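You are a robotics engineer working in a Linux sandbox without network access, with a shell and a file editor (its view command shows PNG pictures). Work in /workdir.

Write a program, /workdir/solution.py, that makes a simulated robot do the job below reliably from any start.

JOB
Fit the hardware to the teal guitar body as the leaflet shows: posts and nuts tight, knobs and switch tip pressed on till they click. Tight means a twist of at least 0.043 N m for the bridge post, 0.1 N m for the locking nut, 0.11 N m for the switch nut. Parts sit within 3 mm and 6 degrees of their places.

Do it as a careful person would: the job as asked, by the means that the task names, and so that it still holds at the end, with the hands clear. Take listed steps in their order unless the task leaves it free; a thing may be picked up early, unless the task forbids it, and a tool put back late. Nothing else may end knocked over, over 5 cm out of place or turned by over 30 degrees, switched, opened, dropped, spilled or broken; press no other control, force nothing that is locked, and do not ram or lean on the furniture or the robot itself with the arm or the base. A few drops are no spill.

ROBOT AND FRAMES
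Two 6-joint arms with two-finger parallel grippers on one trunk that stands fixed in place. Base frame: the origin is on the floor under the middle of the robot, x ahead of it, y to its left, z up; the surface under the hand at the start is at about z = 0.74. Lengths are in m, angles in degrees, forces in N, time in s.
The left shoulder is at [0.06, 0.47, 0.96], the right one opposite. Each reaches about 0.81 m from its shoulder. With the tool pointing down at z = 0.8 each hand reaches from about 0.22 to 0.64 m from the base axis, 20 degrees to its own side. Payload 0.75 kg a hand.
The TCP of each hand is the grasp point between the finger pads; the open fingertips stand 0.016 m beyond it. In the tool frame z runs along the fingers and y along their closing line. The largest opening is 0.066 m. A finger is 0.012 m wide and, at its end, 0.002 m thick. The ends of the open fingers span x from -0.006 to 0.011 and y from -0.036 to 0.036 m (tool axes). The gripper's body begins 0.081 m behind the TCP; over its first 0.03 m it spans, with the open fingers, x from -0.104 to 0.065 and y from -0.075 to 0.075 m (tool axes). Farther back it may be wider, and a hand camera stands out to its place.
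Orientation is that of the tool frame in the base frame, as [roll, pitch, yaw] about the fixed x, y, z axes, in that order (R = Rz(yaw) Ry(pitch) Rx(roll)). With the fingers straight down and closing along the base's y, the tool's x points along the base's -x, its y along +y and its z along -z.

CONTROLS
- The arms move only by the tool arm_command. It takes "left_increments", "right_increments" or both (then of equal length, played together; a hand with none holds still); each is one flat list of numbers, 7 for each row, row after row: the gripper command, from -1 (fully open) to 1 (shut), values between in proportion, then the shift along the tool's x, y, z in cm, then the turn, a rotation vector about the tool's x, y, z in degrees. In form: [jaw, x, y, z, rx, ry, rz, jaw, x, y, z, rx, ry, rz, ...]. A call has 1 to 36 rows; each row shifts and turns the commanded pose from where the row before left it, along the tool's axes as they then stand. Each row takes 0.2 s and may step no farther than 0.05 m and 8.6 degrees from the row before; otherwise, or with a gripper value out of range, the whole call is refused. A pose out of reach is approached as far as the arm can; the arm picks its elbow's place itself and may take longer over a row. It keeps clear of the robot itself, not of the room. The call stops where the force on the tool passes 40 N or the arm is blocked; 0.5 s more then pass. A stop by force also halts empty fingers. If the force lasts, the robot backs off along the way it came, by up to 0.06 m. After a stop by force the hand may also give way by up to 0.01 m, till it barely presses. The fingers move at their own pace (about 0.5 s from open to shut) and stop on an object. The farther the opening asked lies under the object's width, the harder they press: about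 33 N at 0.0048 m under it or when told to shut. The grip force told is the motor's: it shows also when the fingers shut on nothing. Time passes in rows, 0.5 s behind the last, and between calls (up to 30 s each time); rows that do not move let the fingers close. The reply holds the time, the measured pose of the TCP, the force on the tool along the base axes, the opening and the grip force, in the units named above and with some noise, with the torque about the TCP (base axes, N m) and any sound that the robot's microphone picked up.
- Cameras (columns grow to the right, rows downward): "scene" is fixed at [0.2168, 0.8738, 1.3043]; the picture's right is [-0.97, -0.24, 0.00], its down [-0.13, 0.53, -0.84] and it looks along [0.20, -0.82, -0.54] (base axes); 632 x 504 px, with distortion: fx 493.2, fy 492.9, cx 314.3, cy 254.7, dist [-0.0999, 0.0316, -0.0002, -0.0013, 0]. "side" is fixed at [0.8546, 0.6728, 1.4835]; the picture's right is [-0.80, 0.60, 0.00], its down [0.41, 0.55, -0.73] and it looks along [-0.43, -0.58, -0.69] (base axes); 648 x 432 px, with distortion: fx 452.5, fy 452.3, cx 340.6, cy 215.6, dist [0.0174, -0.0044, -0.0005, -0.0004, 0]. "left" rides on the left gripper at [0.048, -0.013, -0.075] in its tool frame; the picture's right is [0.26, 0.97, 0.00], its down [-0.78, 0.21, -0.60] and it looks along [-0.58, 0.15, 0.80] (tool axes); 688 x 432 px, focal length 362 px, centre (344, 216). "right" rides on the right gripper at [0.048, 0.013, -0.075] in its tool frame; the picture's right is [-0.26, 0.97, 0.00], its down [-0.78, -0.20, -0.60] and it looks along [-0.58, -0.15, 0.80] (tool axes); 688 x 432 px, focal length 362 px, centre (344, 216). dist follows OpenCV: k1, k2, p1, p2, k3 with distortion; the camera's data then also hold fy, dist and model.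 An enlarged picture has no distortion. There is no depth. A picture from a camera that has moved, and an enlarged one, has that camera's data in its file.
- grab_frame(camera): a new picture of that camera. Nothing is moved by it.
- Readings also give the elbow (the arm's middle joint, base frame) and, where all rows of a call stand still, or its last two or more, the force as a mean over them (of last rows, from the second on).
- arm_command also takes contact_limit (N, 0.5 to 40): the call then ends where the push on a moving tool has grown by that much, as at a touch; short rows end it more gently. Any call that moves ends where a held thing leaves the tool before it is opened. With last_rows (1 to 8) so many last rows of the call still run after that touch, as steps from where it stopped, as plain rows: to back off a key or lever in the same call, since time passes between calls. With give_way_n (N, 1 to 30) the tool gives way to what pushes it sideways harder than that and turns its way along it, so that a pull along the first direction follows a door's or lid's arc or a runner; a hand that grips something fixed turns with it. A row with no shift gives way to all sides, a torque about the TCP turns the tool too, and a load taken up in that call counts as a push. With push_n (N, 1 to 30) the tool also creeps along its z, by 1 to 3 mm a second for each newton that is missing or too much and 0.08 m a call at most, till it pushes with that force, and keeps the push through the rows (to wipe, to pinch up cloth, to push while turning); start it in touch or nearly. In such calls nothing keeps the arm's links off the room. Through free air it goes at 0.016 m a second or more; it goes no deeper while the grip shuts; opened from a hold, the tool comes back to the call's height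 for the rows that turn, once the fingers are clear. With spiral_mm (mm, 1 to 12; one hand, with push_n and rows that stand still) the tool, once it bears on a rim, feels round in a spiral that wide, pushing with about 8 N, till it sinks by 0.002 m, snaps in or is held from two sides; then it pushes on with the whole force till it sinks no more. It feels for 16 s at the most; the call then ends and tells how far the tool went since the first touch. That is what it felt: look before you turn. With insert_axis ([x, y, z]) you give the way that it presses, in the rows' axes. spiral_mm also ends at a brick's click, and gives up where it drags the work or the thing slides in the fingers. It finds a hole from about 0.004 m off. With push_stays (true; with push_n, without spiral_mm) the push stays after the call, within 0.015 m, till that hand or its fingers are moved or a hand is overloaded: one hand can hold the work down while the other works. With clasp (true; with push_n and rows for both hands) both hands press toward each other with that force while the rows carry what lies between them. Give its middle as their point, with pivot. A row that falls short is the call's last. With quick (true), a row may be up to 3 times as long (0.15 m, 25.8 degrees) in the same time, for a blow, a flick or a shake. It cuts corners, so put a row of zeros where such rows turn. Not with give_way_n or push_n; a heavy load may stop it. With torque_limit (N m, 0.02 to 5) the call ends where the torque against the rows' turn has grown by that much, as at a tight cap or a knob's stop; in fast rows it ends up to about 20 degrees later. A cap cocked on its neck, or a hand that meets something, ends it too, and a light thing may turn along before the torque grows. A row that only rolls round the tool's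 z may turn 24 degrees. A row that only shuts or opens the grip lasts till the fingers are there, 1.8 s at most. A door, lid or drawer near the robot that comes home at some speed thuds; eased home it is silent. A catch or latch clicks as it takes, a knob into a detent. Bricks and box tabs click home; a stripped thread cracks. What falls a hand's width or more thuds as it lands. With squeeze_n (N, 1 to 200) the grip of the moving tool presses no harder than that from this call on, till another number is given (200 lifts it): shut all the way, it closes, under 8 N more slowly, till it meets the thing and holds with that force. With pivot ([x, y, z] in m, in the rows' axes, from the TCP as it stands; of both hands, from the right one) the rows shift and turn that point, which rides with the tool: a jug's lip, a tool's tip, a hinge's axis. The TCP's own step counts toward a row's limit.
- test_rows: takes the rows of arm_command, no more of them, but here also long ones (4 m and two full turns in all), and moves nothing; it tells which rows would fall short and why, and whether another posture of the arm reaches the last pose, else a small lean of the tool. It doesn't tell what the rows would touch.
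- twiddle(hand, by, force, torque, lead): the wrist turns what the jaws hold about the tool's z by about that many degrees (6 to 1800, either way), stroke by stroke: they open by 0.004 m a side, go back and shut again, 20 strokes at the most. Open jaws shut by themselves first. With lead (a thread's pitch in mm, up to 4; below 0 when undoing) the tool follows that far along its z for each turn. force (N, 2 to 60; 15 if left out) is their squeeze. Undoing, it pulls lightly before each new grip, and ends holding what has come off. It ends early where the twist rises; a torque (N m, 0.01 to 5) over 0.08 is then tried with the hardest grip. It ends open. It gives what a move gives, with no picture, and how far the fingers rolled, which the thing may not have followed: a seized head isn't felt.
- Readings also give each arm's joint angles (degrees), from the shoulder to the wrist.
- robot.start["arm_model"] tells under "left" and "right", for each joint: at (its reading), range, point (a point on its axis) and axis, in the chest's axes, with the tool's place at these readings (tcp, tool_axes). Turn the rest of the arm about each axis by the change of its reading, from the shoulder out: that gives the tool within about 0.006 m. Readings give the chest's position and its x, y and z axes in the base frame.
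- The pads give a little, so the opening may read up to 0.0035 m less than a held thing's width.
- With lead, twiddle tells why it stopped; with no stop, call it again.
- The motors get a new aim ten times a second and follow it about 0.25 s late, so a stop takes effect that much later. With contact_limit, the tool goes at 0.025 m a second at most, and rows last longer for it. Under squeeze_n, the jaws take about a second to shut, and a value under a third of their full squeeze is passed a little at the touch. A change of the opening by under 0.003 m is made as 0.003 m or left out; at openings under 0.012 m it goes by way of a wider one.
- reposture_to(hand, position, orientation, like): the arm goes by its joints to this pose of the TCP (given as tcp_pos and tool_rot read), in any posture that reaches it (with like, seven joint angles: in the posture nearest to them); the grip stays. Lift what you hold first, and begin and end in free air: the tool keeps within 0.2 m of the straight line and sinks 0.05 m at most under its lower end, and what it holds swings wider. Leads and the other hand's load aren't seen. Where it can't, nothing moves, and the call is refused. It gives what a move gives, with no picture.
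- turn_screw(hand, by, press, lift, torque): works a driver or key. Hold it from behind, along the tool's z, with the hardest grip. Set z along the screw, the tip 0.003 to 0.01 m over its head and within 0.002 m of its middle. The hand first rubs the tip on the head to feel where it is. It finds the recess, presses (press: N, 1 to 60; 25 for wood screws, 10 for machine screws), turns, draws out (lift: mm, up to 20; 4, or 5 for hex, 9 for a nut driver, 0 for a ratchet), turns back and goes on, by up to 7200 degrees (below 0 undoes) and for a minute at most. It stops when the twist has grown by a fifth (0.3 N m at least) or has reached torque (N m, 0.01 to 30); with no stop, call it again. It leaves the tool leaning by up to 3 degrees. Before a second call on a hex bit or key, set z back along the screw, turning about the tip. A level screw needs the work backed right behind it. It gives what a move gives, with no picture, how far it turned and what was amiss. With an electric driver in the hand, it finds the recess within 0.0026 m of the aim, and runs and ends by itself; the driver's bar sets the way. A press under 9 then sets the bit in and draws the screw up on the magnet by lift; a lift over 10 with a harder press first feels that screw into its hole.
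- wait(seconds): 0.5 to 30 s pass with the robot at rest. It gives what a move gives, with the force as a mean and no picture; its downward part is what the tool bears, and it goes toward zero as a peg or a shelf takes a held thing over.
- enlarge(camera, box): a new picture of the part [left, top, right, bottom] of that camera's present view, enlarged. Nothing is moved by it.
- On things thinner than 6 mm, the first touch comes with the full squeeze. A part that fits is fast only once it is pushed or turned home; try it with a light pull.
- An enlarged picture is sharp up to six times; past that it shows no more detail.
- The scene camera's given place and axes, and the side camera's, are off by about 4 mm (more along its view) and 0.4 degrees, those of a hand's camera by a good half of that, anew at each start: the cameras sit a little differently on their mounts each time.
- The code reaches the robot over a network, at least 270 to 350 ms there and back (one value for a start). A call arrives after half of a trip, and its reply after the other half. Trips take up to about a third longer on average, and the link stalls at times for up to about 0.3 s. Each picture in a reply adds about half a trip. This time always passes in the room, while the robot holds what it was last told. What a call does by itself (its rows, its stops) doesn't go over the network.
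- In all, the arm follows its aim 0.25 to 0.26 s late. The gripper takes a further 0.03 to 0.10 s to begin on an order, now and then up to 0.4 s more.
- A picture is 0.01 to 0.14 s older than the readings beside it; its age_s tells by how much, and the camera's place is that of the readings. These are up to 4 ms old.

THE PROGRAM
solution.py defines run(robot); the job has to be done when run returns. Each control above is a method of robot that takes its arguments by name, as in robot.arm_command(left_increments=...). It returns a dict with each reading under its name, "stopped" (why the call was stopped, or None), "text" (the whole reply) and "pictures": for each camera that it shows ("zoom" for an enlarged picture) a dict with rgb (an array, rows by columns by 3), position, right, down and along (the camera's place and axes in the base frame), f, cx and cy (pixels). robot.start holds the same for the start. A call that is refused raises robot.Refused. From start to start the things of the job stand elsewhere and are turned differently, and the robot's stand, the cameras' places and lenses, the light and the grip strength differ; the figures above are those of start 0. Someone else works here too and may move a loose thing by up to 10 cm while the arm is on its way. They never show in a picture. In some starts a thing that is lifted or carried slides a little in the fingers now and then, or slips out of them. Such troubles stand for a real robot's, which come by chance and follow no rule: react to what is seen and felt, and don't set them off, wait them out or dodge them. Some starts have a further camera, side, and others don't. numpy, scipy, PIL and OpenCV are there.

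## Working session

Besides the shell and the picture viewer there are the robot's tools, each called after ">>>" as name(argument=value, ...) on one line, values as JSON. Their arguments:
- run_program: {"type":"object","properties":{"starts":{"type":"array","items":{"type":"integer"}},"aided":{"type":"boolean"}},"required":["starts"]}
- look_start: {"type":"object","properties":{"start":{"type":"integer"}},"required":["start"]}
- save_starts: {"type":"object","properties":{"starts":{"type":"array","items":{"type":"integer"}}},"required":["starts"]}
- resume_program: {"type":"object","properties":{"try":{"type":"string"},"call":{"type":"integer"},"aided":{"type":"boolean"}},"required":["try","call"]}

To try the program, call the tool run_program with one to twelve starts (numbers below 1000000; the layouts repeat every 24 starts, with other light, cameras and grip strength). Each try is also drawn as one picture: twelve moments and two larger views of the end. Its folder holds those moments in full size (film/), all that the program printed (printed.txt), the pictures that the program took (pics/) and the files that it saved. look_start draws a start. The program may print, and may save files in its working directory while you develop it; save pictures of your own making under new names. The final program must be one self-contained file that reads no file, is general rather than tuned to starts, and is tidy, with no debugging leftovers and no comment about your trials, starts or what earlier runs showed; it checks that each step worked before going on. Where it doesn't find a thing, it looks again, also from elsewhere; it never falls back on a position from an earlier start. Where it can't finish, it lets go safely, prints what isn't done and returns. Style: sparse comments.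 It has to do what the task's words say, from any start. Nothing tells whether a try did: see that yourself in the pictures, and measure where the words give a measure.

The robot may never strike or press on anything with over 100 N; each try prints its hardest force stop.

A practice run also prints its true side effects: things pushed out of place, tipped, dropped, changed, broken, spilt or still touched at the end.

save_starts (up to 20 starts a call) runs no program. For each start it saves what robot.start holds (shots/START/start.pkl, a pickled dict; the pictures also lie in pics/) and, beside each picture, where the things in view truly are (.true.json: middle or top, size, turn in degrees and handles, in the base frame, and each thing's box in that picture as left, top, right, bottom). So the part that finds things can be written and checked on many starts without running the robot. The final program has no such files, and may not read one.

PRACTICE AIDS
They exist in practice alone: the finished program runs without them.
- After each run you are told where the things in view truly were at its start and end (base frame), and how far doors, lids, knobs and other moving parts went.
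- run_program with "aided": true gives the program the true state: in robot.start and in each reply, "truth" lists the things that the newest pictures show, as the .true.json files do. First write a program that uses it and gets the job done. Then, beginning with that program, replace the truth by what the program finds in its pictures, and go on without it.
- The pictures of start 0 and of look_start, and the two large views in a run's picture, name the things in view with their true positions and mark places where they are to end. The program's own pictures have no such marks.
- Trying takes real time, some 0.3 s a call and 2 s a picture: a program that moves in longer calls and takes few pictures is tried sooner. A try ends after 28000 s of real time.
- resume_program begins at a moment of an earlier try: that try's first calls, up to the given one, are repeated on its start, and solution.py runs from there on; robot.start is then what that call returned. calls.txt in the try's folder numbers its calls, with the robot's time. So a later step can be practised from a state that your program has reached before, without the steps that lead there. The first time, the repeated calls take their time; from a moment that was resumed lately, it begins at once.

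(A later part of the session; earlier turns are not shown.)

```bash
cd /workdir; cat src/p5_world.py src/p6_motion.py
```

```text
# ---------------------------------------------------------------- plan views

class Chart:
    """A grid on a level over the bench; rows run along x and columns along y."""

    def __init__(self, z, cell, low=(0.1, -0.9), high=(0.9, 0.752)):
        self.z, self.cell, self.low = z, cell, np.array(low)
        self.shape = tuple(np.round((np.array(high) - low) / cell).astype(int))

    def point(self, index):
        xy = self.low + np.asarray(index) * self.cell
        return np.concatenate([xy, np.full_like(xy[..., :1], self.z)], -1)

    def index(self, X):
        cells = np.round((np.asarray(X)[..., :2] - self.low) / self.cell).astype(int)
        return np.clip(cells[..., 0], 0, self.shape[0] - 1), np.clip(cells[..., 1], 0, self.shape[1] - 1)

    def inside(self, curve, margin=0.):
        corners = [np.stack(self.index(curve)[::-1], 1).astype(np.int32)]
        mask = cv2.fillPoly(np.zeros(self.shape, np.uint8), corners, 1)
        return cv2.polylines(mask, corners, True, int(margin >= 0), 1 + int(2 * abs(margin) / self.cell)) > 0

    def warp(self, picture, image):
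        K = np.array([[picture.f, 0, picture.c[0]], [0, picture.f, picture.c[1]], [0, 0, 1]])
        frame = np.c_[(0, self.cell, 0), (self.cell, 0, 0), self.point((0, 0)) - picture.pose.p]
        return cv2.warpPerspective(image, K @ picture.pose.R.T @ frame, self.shape[::-1], flags=cv2.INTER_LINEAR | cv2.WARP_INVERSE_MAP)

    def steepness(self, picture):
        """For each cell the cosine of the angle that the picture sees it under, or 0."""
        x, y = (self.low[k] + np.arange(self.shape[k], dtype=np.float32) * self.cell - picture.pose.p[k] for k in (0, 1))
        x, y, z = x[:, None], y[None], self.z - picture.pose.p[2]
        ahead = x * picture.pose.axis[0] + y * picture.pose.axis[1] + z * picture.pose.axis[2] > 0
        return np.float32(max(-z, 0) / np.sqrt(x * x + y * y + z * z) * ahead * (self.warp(picture, picture.free() * 255) > 250))

    def gather(self, pictures):
        """Sums up the edges that the pictures show on this level."""
        total, weights = np.zeros((*self.shape, 3), np.float32), np.full(self.shape, 0.01, np.float32)
        for picture in pictures:
            weight = cv2.erode(self.steepness(picture), np.ones((5, 5))) ** 6
            if weight.max() > 0.01:
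                small = picture.shrunk(self.cell / 1.5 / MM)
                tensor = gradients(cv2.GaussianBlur(self.warp(small, small.rgb), (0, 0), 0.5))
                total += tensor * (weight / (tensor[..., 0] + tensor[..., 2] + 30))[..., None]
                weights += weight
        self.tensor = total / weights[..., None]
        return self

    def seek(self, shape, z, count, turns=1):
        """The best level poses for a shape with that many equal turns, from the gathered edges."""
        points, tangents = shape.edges(UP, 2.5 * self.cell)
        reach = int(norm(points, axis=1).max() / self.cell) + 2
        maps = [edge_strength(self.tensor, np.cos(a), np.sin(a)) for a in np.arange(12) * np.pi / 12]
        clutter = cv2.blur(np.mean(maps, 0).astype(np.float32), (9, 9))
        maps = [np.pad(np.float32(m - clutter), reach) for m in maps]
        best, yaws = np.zeros((2, *self.shape), np.float32)
        for yaw in np.arange(0, 2 * np.pi / turns, 1.6 / reach):
            total, R = np.zeros(self.shape, np.float32), about(2, yaw)
            kinds = np.round(-bearing(tangents @ R.T) / 15).astype(int) % 12
            for k, (i, j, _) in zip(kinds, np.round(points @ R.T / self.cell).astype(int) + reach):
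                total += maps[k][i:i + self.shape[0], j:j + self.shape[1]]
            yaws[total > best] = yaw
            best = np.maximum(best, total)
        return [Pose((*self.point(at)[:2], z), about(2, yaws[at])) for at in peaks(best, reach // 3)[:count]]


def peaks(score, radius, least=0.):
    found = np.argwhere((score >= cv2.dilate(score, disc(radius))) & (score > least))
    return sorted(map(tuple, found), key=lambda at: -score[at])


def disc(radius):
    return cv2.getStructuringElement(cv2.MORPH_ELLIPSE, (2 * int(radius) + 1,) * 2)


def best_views(pictures, X, count):
    shown = [p for p in pictures if p.sees(X)]
    return sorted(shown, key=lambda p: norm(p.pose.p - X) + norm((p.pose.p - X)[:2]))[:count]


# ---------------------------------------------------------------- the room

def tint(rgb):
    """Two hue coordinates and the brightness, all logarithmic."""
    logs = np.log(cv2.blur(rgb, (3, 3)) + np.float32(8))
    return cv2.transform(logs, np.array([[1, -1, 0], [0, 1, -1], [0.33, 0.33, 0.33]]))


def bare_masks(pictures, body, mat):
    """For each picture of one camera, the pixels that show the body, the mat or the main colour of a stretch of bench."""
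    chart, table = Chart(0, 4 * MM), body.p[2] - BODY_DEPTH
    x, y, _ = np.moveaxis(chart.point(np.dstack(np.indices(chart.shape))) - body.p, 2, 0)
    outline = body @ (BODY_OUTLINE * MM)
    on_body, on_mat = chart.inside(outline), chart.inside(mat @ (MAT_OUTLINE * MM), 0.008)
    stretches = [(chart.inside(outline, 0.06) & ~chart.inside(outline, 0.03), x < 1, 0.12),
                 ((abs(x) < 0.15) & (abs(y - 0.5) < 0.08), y > 0.37, 0.07), ((abs(x) < 0.2) & (y < -0.78), y < -0.65, 0.15)]
    pixels = np.dstack(np.indices(pictures[0].rgb.shape[:2])[::-1, ::2, ::2])
    views = [(tint(p.rgb)[::2, ::2], p.free()[::2, ::2] > 0, chart.index(p.on_level(pixels, table))) for p in pictures]
    usual = [np.median(np.vstack([c[free & sample[at]] for c, free, at in views] + [[(9, 9, 9)]]), 0) for sample, _, _ in stretches]
    for picture, (colour, free, at) in zip(pictures, views):
        bare = on_body[chart.index(picture.on_level(pixels, body.p[2]))] | on_mat[at]
        for (_, stretch, leeway), c in zip(stretches, usual):
            bare |= stretch[at] & (norm((colour - c)[..., :2], axis=2) < leeway) & (abs(colour[..., 2] - c[2] + 0.25) < 0.65)
        mask = cv2.morphologyEx(cv2.morphologyEx(np.uint8(free & bare) * 255, cv2.MORPH_OPEN, disc(2)), cv2.MORPH_CLOSE, disc(2))
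        yield cv2.resize(mask, picture.rgb.shape[1::-1])


def carve(pictures, body, mat):
    """Heights of whatever stands about: a place is clear from where the bench can be seen through it."""
    table = body.p[2] - BODY_DEPTH
    groups = [[p for p in pictures if p.arm is arm] for arm in dict.fromkeys(p.arm for p in pictures)]
    masks = [pair for group in groups for pair in zip(group, bare_masks(group, body, mat))]
    chart = Chart(0, 4 * MM)
    heights = np.full(chart.shape, 1.1, np.float32)
    for chart.z in table + np.array([220, 190, 160, 135, 115, 100, 85, 70, 55, 40, 28, 16, 0]) * MM:
        votes = sum((chart.warp(p, mask) > 200) * (chart.steepness(p) > 0.35) for p, mask in masks)
        heights[votes >= 2] = chart.z
    bare = cv2.morphologyEx(np.uint8(heights < table + MM), cv2.MORPH_OPEN, disc(4))
    rows = bare.argmax(0)[bare.any(0)]
    front = int(np.percentile(rows, 30))
    heights[:front + 3] = table
    return cv2.morphologyEx(heights, cv2.MORPH_OPEN, disc(2)), chart.point((front, 0))[0]


class World:
    """What stands on the bench, as maps of heights: floor holds what things can lie on, ground all that stays put."""

    def __init__(self, bot, body, mat, pictures):
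        self.bot, self.parts, self.stand, self.chart = bot, [], None, Chart(0, MM)
        self.hull, self.front = carve(pictures, body, mat)
        self.build(body, mat)

    def support(self, X):
        return max(float(self.floor[self.chart.index(X)]), self.table)

    def clear_away(self, shape, pose):
        """Takes a thing that is known by its shape out of the unknown obstacles."""
        self.hull[Chart(0, 4 * MM).inside(footprint(shape, pose), 0.014)] = 0

    def stamp(self, heights, points):
        np.maximum.at(heights, self.chart.index(points), np.float32(points[:, 2]))

    def build(self, body, mat):
        self.body, self.mat, self.table = body, mat, body.p[2] - BODY_DEPTH
        chart, outline = self.chart, body @ (BODY_OUTLINE * MM)
        self.floor = np.full(chart.shape, self.table, np.float32)
        self.floor[:chart.index((self.front + 0.01, 0))[0]] -= 0.1
        self.floor[:, chart.index(mat @ (0, 0.145, 0))[1]:] -= 2 * MM
        self.floor[chart.inside(outline, 0.014)] = self.table + 7 * MM
        self.floor[chart.inside(mat @ (MAT_OUTLINE * MM))] = mat.p[2]
        self.floor[chart.inside(outline)] = body.p[2]
        for hollow in HOLLOWS:
            self.floor[chart.inside(body @ (hollow * MM))] = body.p[2] + hollow[0, 2] * MM
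        clutter = cv2.resize(self.hull, chart.shape[::-1], interpolation=cv2.INTER_NEAREST)
        clutter[chart.inside(outline, 0.015) | chart.inside(mat @ (MAT_OUTLINE * MM))] = 0
        self.ground = np.maximum(np.maximum(clutter, self.floor), np.float32(self.table))
        for pose, things in ((body, BODY_SOLIDS), (mat, MAT_SOLIDS)):
            for shape, at in things:
                self.stamp(self.ground, pose @ (shape.cloud + np.array(at) * MM))
        for shape in STAND if self.stand else ():
            self.stamp(self.ground, self.stand @ shape.cloud)
        self.ground[:chart.index((0.19, 0))[0]] = self.table + 0.03
        for arm in self.bot.arms:
            self.ground[chart.inside(circle(*arm.shoulder, 0.11))] = arm.shoulder[2] + 0.04

    def obstacles(self, without=None):
        heights = self.ground.copy()
        for part in self.parts:
            if part is not without and part.pose is not None:
                self.stamp(heights, part.pose @ part.kind.shape.cloud)
        return Obstacles(self.chart, heights)


def footprint(shape, pose):
    return cv2.convexHull(np.float32(pose @ shape.corners)[:, :2].copy())[:, 0]


class Obstacles:
    def __init__(self, chart, heights):
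        self.chart = chart
        self.close, self.near = cv2.dilate(heights, disc(1)), cv2.dilate(heights, disc(3))
        self.wide = cv2.dilate(heights, np.ones((15, 15), np.uint8))
        self.far = cv2.dilate(heights, np.ones((45, 45), np.uint8))

    def gap(self, heights, poses, points):
        """For each pose, the least height of these points over a map."""
        X = np.float32(points) @ np.float32(flip(poses.R)) + np.float32(poses.p)[:, None]
        return (X[..., 2] - heights[self.chart.index(X)]).min(1)

    def hand_gap(self, poses, opening, load=()):
        """The least height of the whole hand and its load over things, with a wide berth."""
        points = np.vstack([HAND, *both_fingers(FINGER, opening), *load])
        return self.gap(self.far, poses, points)

    def hides(self, X, eye):
        along = X[..., None, :] + unit(eye - X)[..., None, :] * np.array([0.022, 0.035, 0.05, 0.07, 0.1])[:, None]
        return (along[..., 2] < self.near[self.chart.index(along)]).any(-1)


# ---------------------------------------------------------------- getting about

PARK = rad([5, -10, 95, 0, 85, 0])


def lifted(arm, q, height):
    return q - np.eye(6)[1] * height / norm((arm.tool(q).p - arm.shoulder)[:2])


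def drawn_in(q):
    return np.r_[q[0], PARK[1:5], q[5]]


def travel(arm, goal, obstacles, opening=None):
    """Goes to joint angles by the lowest way that keeps a wide berth, setting the jaws meanwhile."""
    for other in arm.bot.arms:
        if other is not arm and abs(other.q - PARK).max() > 0.1 and goal is not PARK:
            travel(other, PARK, obstacles)
    gaps = lambda qs: obstacles.hand_gap(arm.tool(qs), max(arm.opening, opening or 0), arm.load())
    first, last = gaps(np.array([arm.q, goal]))
    ways = [[lifted(arm, q, np.clip(h - gap, 0, 0.25)) for q, gap in ((arm.q, first), (goal, last))] for h in (0.03, 0.05, 0.08, 0.12, 0.16)]
    ways += [[a, drawn_in(a), drawn_in(b), b] for a, b in ([arm.q, goal], ways[1], ways[3])]
    best, best_gap = ways[-1], -1
    for way in [[]] + ways:
        points = [arm.q, *way, goal]
        qs = np.vstack([np.linspace(a, b, 2 + int(deg(abs(b - a).max()) / 2)) for a, b in zip(points, points[1:])])
        X = arm.tool(qs).p
        needed = np.minimum(0.025, np.minimum(first + 0.3 * norm(X - X[0], axis=1), last + 0.3 * norm(X - X[-1], axis=1)))
        gap = (gaps(qs) - needed + 2 * MM).min() - (arm.room(np.array(points)[1:]).min() < -8)
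        if gap > best_gap:
            best, best_gap = way, gap
        if gap > 0:
            break
    arm.bias = 0 * arm.bias
    stops = [q for q, before in zip([*best, goal], [arm.q, *best]) if q is goal or abs(q - before).max() > 0.01]
    reply = arm.move([opening] * bool(opening) + [q for q in stops for _ in range(2)])
    require(not reply['stopped'] and abs(arm.q - goal).max() < rad(5), 'the arm was stopped on its way')


def line(arm, pose, gain=0.6, step=8 * MM, **options):
    here = arm.tool()
    swing = rotvec(pose.R @ here.R.T)
    t = np.linspace(0, 1, 3 + int(max(norm(pose.p - here.p) / step, deg(norm(swing)) / 6)))[1:, None]
    qs = arm.solve(Pose(here.p + (pose.p - here.p) * t, turn(swing * t) @ here.R))
    require(not arm.move(np.clip(qs, arm.LOW - rad(4), arm.HIGH - rad(1)), gain, **options)['stopped'], 'the arm was stopped')


def in_view(arm, tools, X, margin):
    """Whether the hand camera shows the points X with a margin of so many pixels, from each of the tool's poses."""
    frame = Picture(np.zeros((432, 688, 3), np.uint8), 362, (344, 216), Pose())
    frame.fingers = arm.masks()
    cameras = (tools @ arm.eye()).inv
    room = cv2.distanceTransform(frame.free(), cv2.DIST_L2, 3)
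    local = X @ flip(cameras.R) + cameras.p[:, None]
    u, v = np.moveaxis(np.clip(frame.project(local), 0, (687, 431)).astype(int), 2, 0)
    return room[v, u] * local[..., 2] / 362 > margin


def viewpoints(arm, targets, distances, obstacles, rng):
    """Joint angles from which the hand camera looks at one of the targets, drawn at random."""
    n = 2500
    R = hand_axes(rng.uniform(-180, 180, n), rng.uniform(-35, 45, n), rng.uniform(-25, 25, n))
    spot = arm.eye() @ (unit(rng.uniform((-0.2, -0.4, 1), (0.2, 0, 1), (n, 3))) * rng.uniform(*distances, (n, 1)))
    poses = Pose(targets[rng.integers(len(targets), size=n)] - apply(R, spot), R)
    qs = arm.solve(poses)
    qs = qs[(arm.room(qs) > 8) & (abs(qs[:, 3]) < rad(75)) & (qs[:, 4] > rad(25))][:500]
    return qs[obstacles.hand_gap(arm.tool(qs), arm.opening) > 0.02]


def visit(arm, targets, half, views, distances, obstacles, most=99, stops=99):
    """Shows each target to the hand camera from several sides; at each stop yields those to be looked at."""
    targets = np.array(targets)
    qs = viewpoints(arm, targets, distances, obstacles, np.random.default_rng(arm.bot.calls))
    eye = (arm.tool(qs) @ arm.eye()).p[:, None]
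    rays, far = unit(eye - targets), norm(eye - targets, axis=2)
    worth = in_view(arm, arm.tool(qs), targets, 0.7 * np.array(half)) & ~obstacles.hides(targets, eye)
    worth = worth * np.clip(5 * (rays[..., 2] - 0.6), 0, 1) * np.clip(8 - 5 * far / distances[1], 0, 1)
    count, plan = np.zeros(len(targets)), []
    while len(qs) and len(plan) < stops:
        gain = worth * (count < views) * (worth > 0.4)
        variety = np.min([np.minimum(deg(abs(qs - qs[i])[:, 3:].max(1)) / 90, 1) for i, _ in plan] + [np.ones(len(qs))], 0)
        i = (np.sort(gain)[:, -most:].sum(1) * (0.3 + variety)).argmax()
        chosen = [k for k in np.argsort(count - gain[i]) if gain[i, k]][:most]
        if not chosen:
            break
        plan.append((i, chosen))
        count[chosen] += 1
        worth[:, chosen] *= np.minimum(angle_between(rays[:, chosen], rays[i, chosen]) / 40, 1)
    while plan:
        i, chosen = plan.pop(np.argmin([abs(qs[i] - arm.q).max() for i, _ in plan]))
        travel(arm, qs[i], obstacles)
        yield chosen


def close_ups(world, targets, half):
    """Enlarged pictures of each target from three sides, taken by the nearer arm."""
    pictures = [[] for _ in targets]
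    for arm in world.bot.arms:
        own = [k for k, X in enumerate(targets) if world.bot.nearer(X) is arm]
        for chosen in visit(arm, [targets[k] for k in own], half, 3, (0.16, 0.24), world.obstacles()) if own else ():
            for k in chosen:
                pictures[own[k]].append(arm.look(targets[own[k]], half))
    return pictures


def sweep(arm):
    """Wide pictures of the bench on the arm's side, with the wrist turned many ways."""
    pictures = []
    for i, y in enumerate(np.arange(0.02, 0.7 if arm.side == 'right' else 0.6, 0.16)):
        for x in (0.29, 0.41, 0.53, 0.67)[::(-1) ** i]:
            target, n = np.array([x, -arm.sign * y, 0.75]), len(pictures)
            twist, roll = ((-45, 12), (0, -15), (45, 0), (20, 18), (-20, -10))[n % 5]
            R = hand_axes(bearing(target - arm.shoulder), np.arange(-20, 50, 5), roll) @ about(2, rad(twist))
            poses = Pose(target - R @ (arm.eye() @ (unit([0, -0.3, 1]) * (0.26 + 0.04 * ((n + 1) % 3)))), R)
            qs = arm.solve(poses)
            for q in qs[(arm.room(qs) > 11) & (poses.p[:, 2] > 0.88)][:1]:
                arm.move([q], rest=2)
                pictures.append(arm.look())
    arm.move([PARK])
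    return pictures
```

```bash
cd /workdir; cat src/p7_find.py src/p4_calibrate.py
```

```text
# ---------------------------------------------------------------- finding the parts

def unexplained(world, chart, on_body):
    """Cells of the bench, or of the body, where nothing is known to lie."""
    outline = world.body @ (BODY_OUTLINE * MM)
    free = chart.inside(outline, -4 * MM) if on_body else ~chart.inside(outline, 0.004)
    for part in world.parts:
        if part.pose is not None:
            free &= ~chart.inside(footprint(part.kind.shape, part.pose), 4 * MM)
    free[:chart.index((world.front - 0.015, 0))[0]] = False
    return free


def find_flat(world, kind, pictures, z):
    """The best match for a flat part that lies at height z."""
    shape = kind.shape
    chart = Chart(z + shape.curves[0][0][2] * MM, 2 * MM, (0.2, -0.8), (0.88, 0.6)).gather(pictures)
    chart.tensor *= unexplained(world, chart, z > world.table + 0.03)[..., None]
    found = [(None, 0.)]
    for pose in chart.seek(Drawn(shape.curves[0]), z, 8, kind.turns):
        views = best_views(pictures, pose.p, 5)
        for shift in (0, -4 * MM, 4 * MM):
            ways = level_freedom(0.004, 0.0004, 3)
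            found.append(fit(views, shape, pose + pose.R[:, 0] * shift, ways, (2, 1.4, 1, 0.7, 0.5), 1.5 * MM)[:2])
        if max(match for _, match in found) > 0.5:
            break
    return max(found, key=lambda f: f[1])


def specks(world, pictures, on_body):
    """Places where something small may lie, the clearest first."""
    chart = Chart(world.body.p[2] + 6 * MM if on_body else world.mat.p[2] + 2 * MM, 1.5 * MM).gather(pictures)
    a, b, c = cv2.split(cv2.GaussianBlur(chart.tensor, (0, 0), 3.3))
    tall = cv2.dilate(cv2.morphologyEx(np.uint8(world.hull > world.table + 0.03), cv2.MORPH_OPEN, disc(5)), disc(3))
    free = unexplained(world, chart, on_body)
    if not on_body:
        free &= (cv2.resize(tall, chart.shape[::-1]) == 0) & ~chart.inside(world.body @ (BODY_OUTLINE * MM), 0.018)
    known = [pose @ (np.array(at) * MM) for pose, things in ((world.mat, MAT_SOLIDS), (world.body, FIXTURES)) for _, at in things]
    found = [chart.point(at) for at in peaks((a + c) / 2 - np.hypot((a - c) / 2, b), 6, 0.1) if free[at]]
    found = [X for X in found if min(norm((X - there)[:2]) for there in known) > 5 * MM]
    return [np.r_[X[:2], world.support(X) + 6 * MM] for X in found]


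def lying(shape, tilt, yaw):
    """The pose of a turned shape with its middle over the origin and its lowest point on the origin's level."""
    R = about(2, rad(yaw)) @ about(1, rad(tilt))
    middle = R @ UP * shape.height / 2
    return Pose((-middle[0], -middle[1], -(shape.corners @ R[2]).min()), R)


def any_way(shift, angle):
    return freedom(*[('shift', way, shift) for way in np.eye(3)], *[('turn', way, angle) for way in np.eye(3)])


def guesses(world, kind, pictures, X, reach):
    """The best poses near X for a small part, by the edges that it would explain, the best first."""
    shape, low = kind.shape, min(world.support(X + 0.022 * heading(a)) for a in range(0, 360, 30))
    high = max(world.support(X + 0.012 * heading(a)) for a in range(0, 360, 30))
    uneven = 0 < high - low < 0.015
    levels = np.linspace(low, high, 6) if uneven else np.unique([low, world.support(X), high])
    steps = np.arange(-reach, reach, 0.6 * MM)
    grid = np.stack(np.meshgrid(X[0] + steps, X[1] + steps, levels), -1).reshape(-1, 3)
    views = []
    for picture in pictures:
        small = picture.shrunk(0.6 * MM / picture.grain(X))
        shifts = np.round(small.project(grid) - small.project(X)).astype(int)
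        r = min(abs(shifts).max(), 48)
        views.append((small, r, tuple(np.clip(shifts + r, 0, 2 * r).T[::-1])))
    found = []
    for tilt in sorted({*kind.rests, *(range(0, 181, 15) if uneven else ())}):
        for yaw in np.linspace(0, 360, 1 + int(22 * np.sin(rad(tilt))), endpoint=False):
            pose, total = lying(shape, tilt, yaw), 0
            for small, r, cells in views:
                _, uv, n = outline_in(small, shape, pose + X, 1.5 * MM)
                total = total + scores(small, uv, n, r)[cells] - 0.25 * len(uv)
            found.append((total.max(), pose + grid[total.argmax()]))
    return sorted(found, key=lambda f: -f[0])


def identify(world, kinds, pictures, X, reach=0.015):
    """For each kind its best pose near X, with the length of the edges that this explains and their match."""
    found = []
    for kind in kinds:
        for _, pose in guesses(world, kind, pictures, X, reach)[:3]:
            middle = pose @ (UP * kind.shape.height / 2)
            pose, match, _ = fit(pictures, kind.shape, pose, any_way(2 * MM, 10), (0.9, 0.6, 0.4, 0.3), MM, middle)
            length = np.mean([p.sees(outline_in(p, kind.shape, pose, MM)[0]).sum() for p in pictures])
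            found.append(((match - 0.4) * length, match, kind, pose))
    return sorted(found, key=lambda f: -f[0])


def missing(world, kind=None):
    held = [arm.held for arm in world.bot.arms]
    return [p for p in world.parts if p.pose is None and p not in held and kind in (None, p.kind)]


def examine(world, spots):
    """Takes a close look at these places and assigns the small parts that show there."""
    kinds = list(dict.fromkeys(part.kind for part in missing(world) if part.kind.round))
    found = [f for X, pictures in zip(spots, close_ups(world, spots, 0.027)) if pictures for f in identify(world, kinds, pictures, X)]
    for length, _, kind, pose in sorted(found, key=lambda f: -f[0]):
        middle = pose @ (UP * kind.shape.height / 2)
        if length > 4 and missing(world, kind) and not taken(world, middle, 0.):
            part = min(missing(world, kind), key=lambda part: 1 if part.last is None else norm(part.middle(part.last) - middle))
            part.pose = pose + UP * max(world.table - (pose @ kind.shape.corners)[:, 2].min(), 0)
            world.clear_away(kind.shape, pose)
    world.build(world.body, world.mat)


def taken(world, X, margin):
    return any(norm(part.middle() - X) < part.kind.shape.radius + margin for part in world.parts if part.pose is not None and part.kind.round)


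def hunt(world, pictures, near=None):
    """Seeks all missing parts in wide pictures."""
    for part in missing(world):
        for z in () if part.kind.round else np.array([14 * MM] * (part.kind is GUARDS) + [0, BODY_DEPTH]) + world.table:
            pose, match = find_flat(world, part.kind, pictures, z)
            if match > 0.4:
                part.pose = pose
                world.clear_away(part.kind.shape, pose)
                if abs(z - world.table - 14 * MM) < MM:
                    world.stand = pose
                break
    world.build(world.body, world.mat)
    small = lambda: sum(part.kind.round for part in missing(world))
    spots = specks(world, pictures, False) + specks(world, pictures, True) if small() else []
    if near is None:
        spots.sort(key=lambda X: not -0.13 < (world.mat.inv @ X)[1] < 0.2 or X[2] > world.table + 0.03)
    else:
        spots = [X for X in spots if norm(X - near) < 0.2]
        spots.sort(key=lambda X: norm(X - near) > 0.12)
    for _ in range(5):
        spots, batch = [X for X in spots if not taken(world, X, 8 * MM)], []
        for X in spots:
            if len(batch) < small() + 2 and all(norm(X - other) > 0.02 for other in batch):
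                batch.append(X)
        if not batch or not small():
            break
        examine(world, batch)
        spots = [X for X in spots if min(norm(X - other) for other in batch) > 0.008]


def confirm(world, part):
    """Looks from three sides whether a part still lies about as it last did."""
    shape, middle = part.kind.shape, part.middle(part.last)
    pictures = close_ups(world, [middle], shape.radius + 0.014)[0]
    pose, match, _ = fit(pictures, shape, part.last, any_way(2 * MM, 4), (2, 1.4, 1, 0.7, 0.5, 0.3), MM, middle)
    if max(match, outline_match(pictures, part.kind, pose)) > 0.45:
        part.pose = pose


def outline_match(pictures, kind, pose):
    return 0. if kind.round else fit(pictures, Drawn(kind.shape.curves[0]), pose, level_freedom(0.2 * MM), (0.3,))[1] - 0.05


def search(world, part):
    """Finds a lost part: where it was last seen, round there, then all over the bench."""
    bot, part.just_seen = world.bot, True
    if part.last is not None:
        X = part.middle(part.last)
        if X[2] < world.support(X) + 0.035:
            confirm(world, part)
        X[2] = world.support(X) + 6 * MM
        if part.pose is None and part.kind.round:
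            examine(world, [X])
        if part.pose is None:
            arm, around = bot.nearer(X), [X + 0.08 * heading(a) for a in range(0, 360, 60)] + [X]
            hunt(world, [arm.look() for _ in visit(arm, around, 0.02, 4, (0.22, 0.3), world.obstacles(), stops=8)], X)
    if part.pose is None:
        for arm in bot.arms:
            travel(arm, PARK, world.obstacles())
        hunt(world, sweep(bot.left) + sweep(bot.right))
    require(part.pose is not None, 'the %s is nowhere to be seen' % part.kind.name)


def take_bearings(world, prior):
    """Calibrates both arms finely on close-ups of the fixtures."""
    marks = [(0, shape, at) for shape, at in FIXTURES] + [(1, shape, at) for shape, at in MAT_MARKS]
    poses, pictures, sightings = (world.body, world.mat), [], []
    targets = [poses[thing] @ (np.array(at) * MM + UP * 5 * MM) for thing, _, at in marks]
    halves = [0.045 if shape is CAVITY else 0.024 for _, shape, _ in marks]
    for arm in world.bot.arms:
        for chosen in visit(arm, targets, halves, 3, (0.12, 0.19), world.obstacles(), 3, 10):
            for k in chosen:
                (thing, shape, at), picture = marks[k], arm.look(targets[k], halves[k])
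                seen = sighting(picture, shape, at, poses[thing])
                if seen:
                    picture.rgb, picture.levels = None, {}
                    pictures.append(picture)
                    sightings.append((thing, *seen))
    require(len(sightings) > 20, 'the fixtures of the body do not show')
    poses, miss = calibrate_finely(world.bot.arms, pictures, sightings, poses, prior)
    require(miss < MM, 'the cameras do not agree')
    world.build(*poses)


def survey(bot):
    for arm in bot.arms:
        arm.relax()
        arm.move([PARK])
    pictures = sweep(bot.left) + sweep(bot.right)
    prior, top = calibrate_roughly(bot.arms, pictures), BENCH + BODY_DEPTH
    things = [(shape, Chart(z, cell).gather(pictures).seek(shape, z, 1)[0]) for shape, z, cell in ((BODY, top, 4 * MM), (MAT, BENCH + MAT_DEPTH, 3 * MM))]
    world = World(bot, *calibrate_on(bot.arms, pictures, things, top, prior, (5, 4, 3, 2, 1.5, 1, 0.7, 0.5)), pictures)
    take_bearings(world, prior)
    counts = {GUARDS: 1, RINGS: 2, PICKUPS: 2, TAILPIECES: 1, BRIDGES: 1, POSTS: 2, SPACERS: 2, NUTS: 2, KNOBS: 4, TIPS: 1}
    world.parts = [Part(kind) for kind, count in counts.items() for _ in range(count)]
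    world.parts += [Part(kind, world.mat @ Pose(np.array(at) * MM)) for kind, (_, at) in zip((WASHERS, SWITCH_NUTS), MAT_MARKS[2:])]
    hunt(world, [picture.arm.place_picture(picture) for picture in pictures])
    return world


# ---------------------------------------------------------------- calibration

def fingertip_in_camera(arm, pictures):
    """Where the middle of the fingertips lies in the camera's frame, from their outline in many pictures."""
    stack = np.array([cv2.GaussianBlur(p.rgb, (0, 0), 0.7).max(2) for p in pictures])
    high = np.percentile(stack, 80, axis=0).astype(np.float32)
    outline = Picture(np.dstack([np.clip(high, 0, 255)] * 3), pictures[0].f, pictures[0].c, arm.lens)
    level = cv2.threshold(high.astype(np.uint8), 0, 255, cv2.THRESH_OTSU)[0]
    dark = Picture(np.dstack([(high > level) * 100.] * 3), outline.f, outline.c, arm.lens)
    tip, root = blade(0), blade(30)
    edges = [both_fingers(pair, pictures[0].opening) for pair in ([tip[3], root[3]], [tip[0], root[0]], [tip[0], tip[2]])]
    shape = Drawn(*(np.vstack([edge, edge[1] + 1e-6]) / MM for pair in edges for edge in pair))
    ways = freedom(*[('shift', way, 0.004) for way in np.eye(3)], *[('turn', way, 0.3) for way in np.eye(3)])
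    pose = fit([dark], shape, Pose(), ways, (4, 3, 2, 1.5, 1, 0.6), pivot=PAD)[0]
    pose, match, _ = fit([outline], shape, pose, ways, (0.5, 0.3, 0.2), pivot=PAD)
    return arm.lens.inv @ (pose @ PAD), match


def keypoints(picture):
    mask = cv2.erode(picture.free(), np.ones((15, 15), np.uint8))
    sift = cv2.SIFT_create(1000, contrastThreshold=0.015, enable_precise_upscale=True)
    keys, looks = sift.detectAndCompute(cv2.cvtColor(picture.rgb, cv2.COLOR_RGB2GRAY), mask)
    if len(keys) < 20:
        return None
    uv = np.array([k.pt for k in keys])
    return picture.on_level(uv, 0.77), uv, np.sqrt(looks / looks.sum(1, keepdims=True))


def feature_sightings(pictures):
    """Pairs of pictures with the pixels that show the same feature."""
    found = {i: f for i, f in enumerate(map(keypoints, pictures)) if f}
    for i, j in itertools.combinations(found, 2):
        (at, uv, looks), (at2, uv2, looks2) = found[i], found[j]
        alike = looks @ looks2.T * (cdist(at, at2) < 0.1)
        best, gaps = alike.argmax(1), np.sqrt(np.maximum(1 - np.partition(alike, -2, 1)[:, -2:], 0))
        a = np.flatnonzero((gaps[:, 1] < 0.75 * gaps[:, 0]) & (gaps[:, 1] < 0.33) & (alike.argmax(0)[best] == np.arange(len(best))))
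        if len(a) >= 12:
            f, c = pictures[i].f, pictures[i].c
            sound = cv2.findEssentialMat((uv[a] - c) / f, (uv2[best[a]] - c) / f, np.eye(3), cv2.RANSAC, 0.999, 0.8 / f)[1]
            if sound is not None and sound.sum() >= 10:
                yield from (((i, j), (uv[k], uv2[best[k]])) for k in a[sound.ravel() > 0][:40])


LEEWAY = np.r_[rad([0.5, 0.7, 0.7, 2.5, 2.5, 2.5]), [3 * MM] * 3, rad([0.3] * 3)]


def settings(arms):
    return np.concatenate([np.r_[arm.offset, arm.mount] / LEEWAY for arm in arms])


def eyes(arms, pictures, x):
    """Gives the arms the settings x; returns the cameras' poses for these pictures."""
    poses = Pose(np.zeros((len(pictures), 3)), np.zeros((len(pictures), 3, 3)))
    for arm, values in zip(arms, x.reshape(-1, 12) * LEEWAY):
        arm.offset, arm.mount = values[:6], values[6:]
        own = np.array([p.arm is arm for p in pictures])
        found = arm.tool(np.array([p.q for p in pictures])[own]) @ arm.eye()
        poses.p[own], poses.R[own] = found.p, found.R
    return poses


def calibrate_roughly(arms, pictures):
    """Fits joint offsets and camera mounts so that the rays to each feature meet; returns how well they are known."""
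    tips = [fingertip_in_camera(arm, [p for p in pictures if p.arm is arm]) for arm in arms]
    source, uv = (np.array(a).swapaxes(0, 1) for a in zip(*feature_sightings(pictures)))
    rays = unit(np.dstack([(uv - pictures[0].c) / pictures[0].f, np.ones(source.shape)]))

    def misses(x):
        poses = eyes(arms, pictures, x)
        (a, b), (d, e) = poses.p[source], apply(poses.R[source], rays)
        gap = np.sum(np.cross(unit(b - a), d) * e, 1) / norm(np.cross(unit(b - a), d), axis=1)
        fingers = [(arm.eye().inv @ PAD - tip) / (0.15 * MM) * (match > 0.5) for arm, (tip, match) in zip(arms, tips)]
        return gap * pictures[0].f, np.r_[x, np.ravel(fingers)]

    def residual(x):
        gap, prior = misses(x)
        return np.r_[gap * trust / 3, prior]

    x = settings(arms)
    for leeway in (30, 15, 8, 4, 2, 1.5, 1, 1):
        trust = 1 / (1 + (misses(x)[0] / leeway) ** 2) ** 0.75
        r = residual(x)
        J = np.array([residual(x + 1e-3 * way) - r for way in np.eye(len(x))]).T / 1e-3
        x = x - np.linalg.lstsq(J, r, rcond=None)[0]
    eyes(arms, pictures, x)
    for picture in pictures:
        picture.arm.place_picture(picture)
    return x, J.T @ J


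def calibrate_on(arms, pictures, things, height, prior, slacks):
    """Refines the calibration together with the level poses of known things, by their edges; returns those poses.

    The things keep their heights relative to the first, which stands at about height."""
    x0, knowledge = prior
    x, poses, n = settings(arms), [pose for shape, pose in things], len(x0)
    for slack in slacks:
        moved = [eyes(arms, pictures, x + 1e-4 * way) for way in np.eye(n)]
        here = eyes(arms, pictures, x)
        sway = np.stack([np.c_[m.p - here.p, rotvec(m.R @ flip(here.R))] for m in moved], -1) / 1e-4
        blocks = []
        for picture, J in zip(pictures, sway):
            picture.arm.place_picture(picture)
            for k, ((shape, _), pose) in enumerate(zip(things, poses)):
                fine = slack * picture.grain(picture.pose.p + picture.pose.axis * 0.25) ** 0.5 / MM ** 0.5
                found = probe(picture, shape, pose, fine * MM, 1.5 * MM, 0.4)
                if found:
                    X, slope, d, match, _ = found
                    A = np.zeros((len(d), n + 1 + 3 * len(things)))
                    A[:, :n], A[:, n] = -np.c_[slope, np.cross(X - picture.pose.p, slope)] @ J, slope[:, 2] * 0.01
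                    A[:, n + 1 + 3 * k:n + 4 + 3 * k] = np.c_[slope[:, :2] * 0.01, np.cross(X - pose.p, slope)[:, 2] * 0.05]
                    blocks.append((A / (fine * MM), d / (fine * MM), match / (4 + len(d) / 10)))
        A, d, match = map(np.concatenate, zip(*blocks))
        H, dx = np.eye(A.shape[1]), np.zeros(A.shape[1])
        H[:n, :n], H[n, n] = knowledge, 400
        for _ in range(5):
            w = match / (1 + ((d - A @ dx) / 0.6) ** 2)
            dx = np.linalg.solve(A.T * w @ A + H, A.T @ (w * d) - H[:, :n + 1] @ np.r_[x - x0, (poses[0].p[2] - height) / 0.01])
        x = x + dx[:n]
        poses = [pose.turned(about(2, 0.05 * yaw), pose.p) + 0.01 * np.array([u, v, dx[n]])
                 for pose, (u, v, yaw) in zip(poses, dx[n + 1:].reshape(-1, 3))]
    eyes(arms, pictures, x)
    for picture in pictures:
        picture.arm.place_picture(picture)
    return poses


def sighting(picture, shape, at, pose):
    """The ray to a fixture that stands at a known place of a thing, with the point of the thing that it meets."""
    place = pose @ Pose(np.array(at) * MM)
    found, match, shown = fit([picture], shape, slide(picture, shape, place, 0.012)[1], level_freedom(0.005, 0.002))
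    if match > 0.5 and shown > 0.6:
        middle = outline_in(picture, shape, found, MM)[0].mean(0)
        return unit(picture.pose.inv @ middle), found.inv @ middle + np.array(at) * MM


def calibrate_finely(arms, pictures, sightings, poses, prior):
    """Refines the calibration and the level poses of things from sightings of (thing, ray, point); returns poses and miss."""
    x0, knowledge = prior
    things, rays, points = map(np.array, zip(*sightings))
    root = np.linalg.cholesky(0.04 * knowledge + np.eye(24)).T

    def placed(x):
        return [pose.turned(about(2, 0.03 * y[3]), pose.p) + y[:3] * (0.01, 0.01, 0.001) for pose, y in zip(poses, x[24:].reshape(-1, 4))]

    def misses(x):
        X = np.array([pose @ points for pose in placed(x)])[things, np.arange(len(things))]
        return np.cross(eyes(arms, pictures, x[:24]).inv @ X, rays) / (0.3 * MM)

    def residual(x):
        return np.r_[(misses(x) * trust).ravel(), root @ (x[:24] - x0), x[24:]]

    x = np.r_[settings(arms), np.zeros(4 * len(poses))]
    for leeway in (20, 8, 4, 2, 2):
        trust = 1 / (1 + (norm(misses(x), axis=1, keepdims=True) / leeway) ** 2) ** 0.75
        r = residual(x)
        J = np.array([residual(x + 1e-3 * way) - r for way in np.eye(len(x))]).T / 1e-3
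        x = x - np.linalg.lstsq(J, r, rcond=None)[0]
    return placed(x), np.median(norm(misses(x), axis=1)) * 0.3 * MM
```

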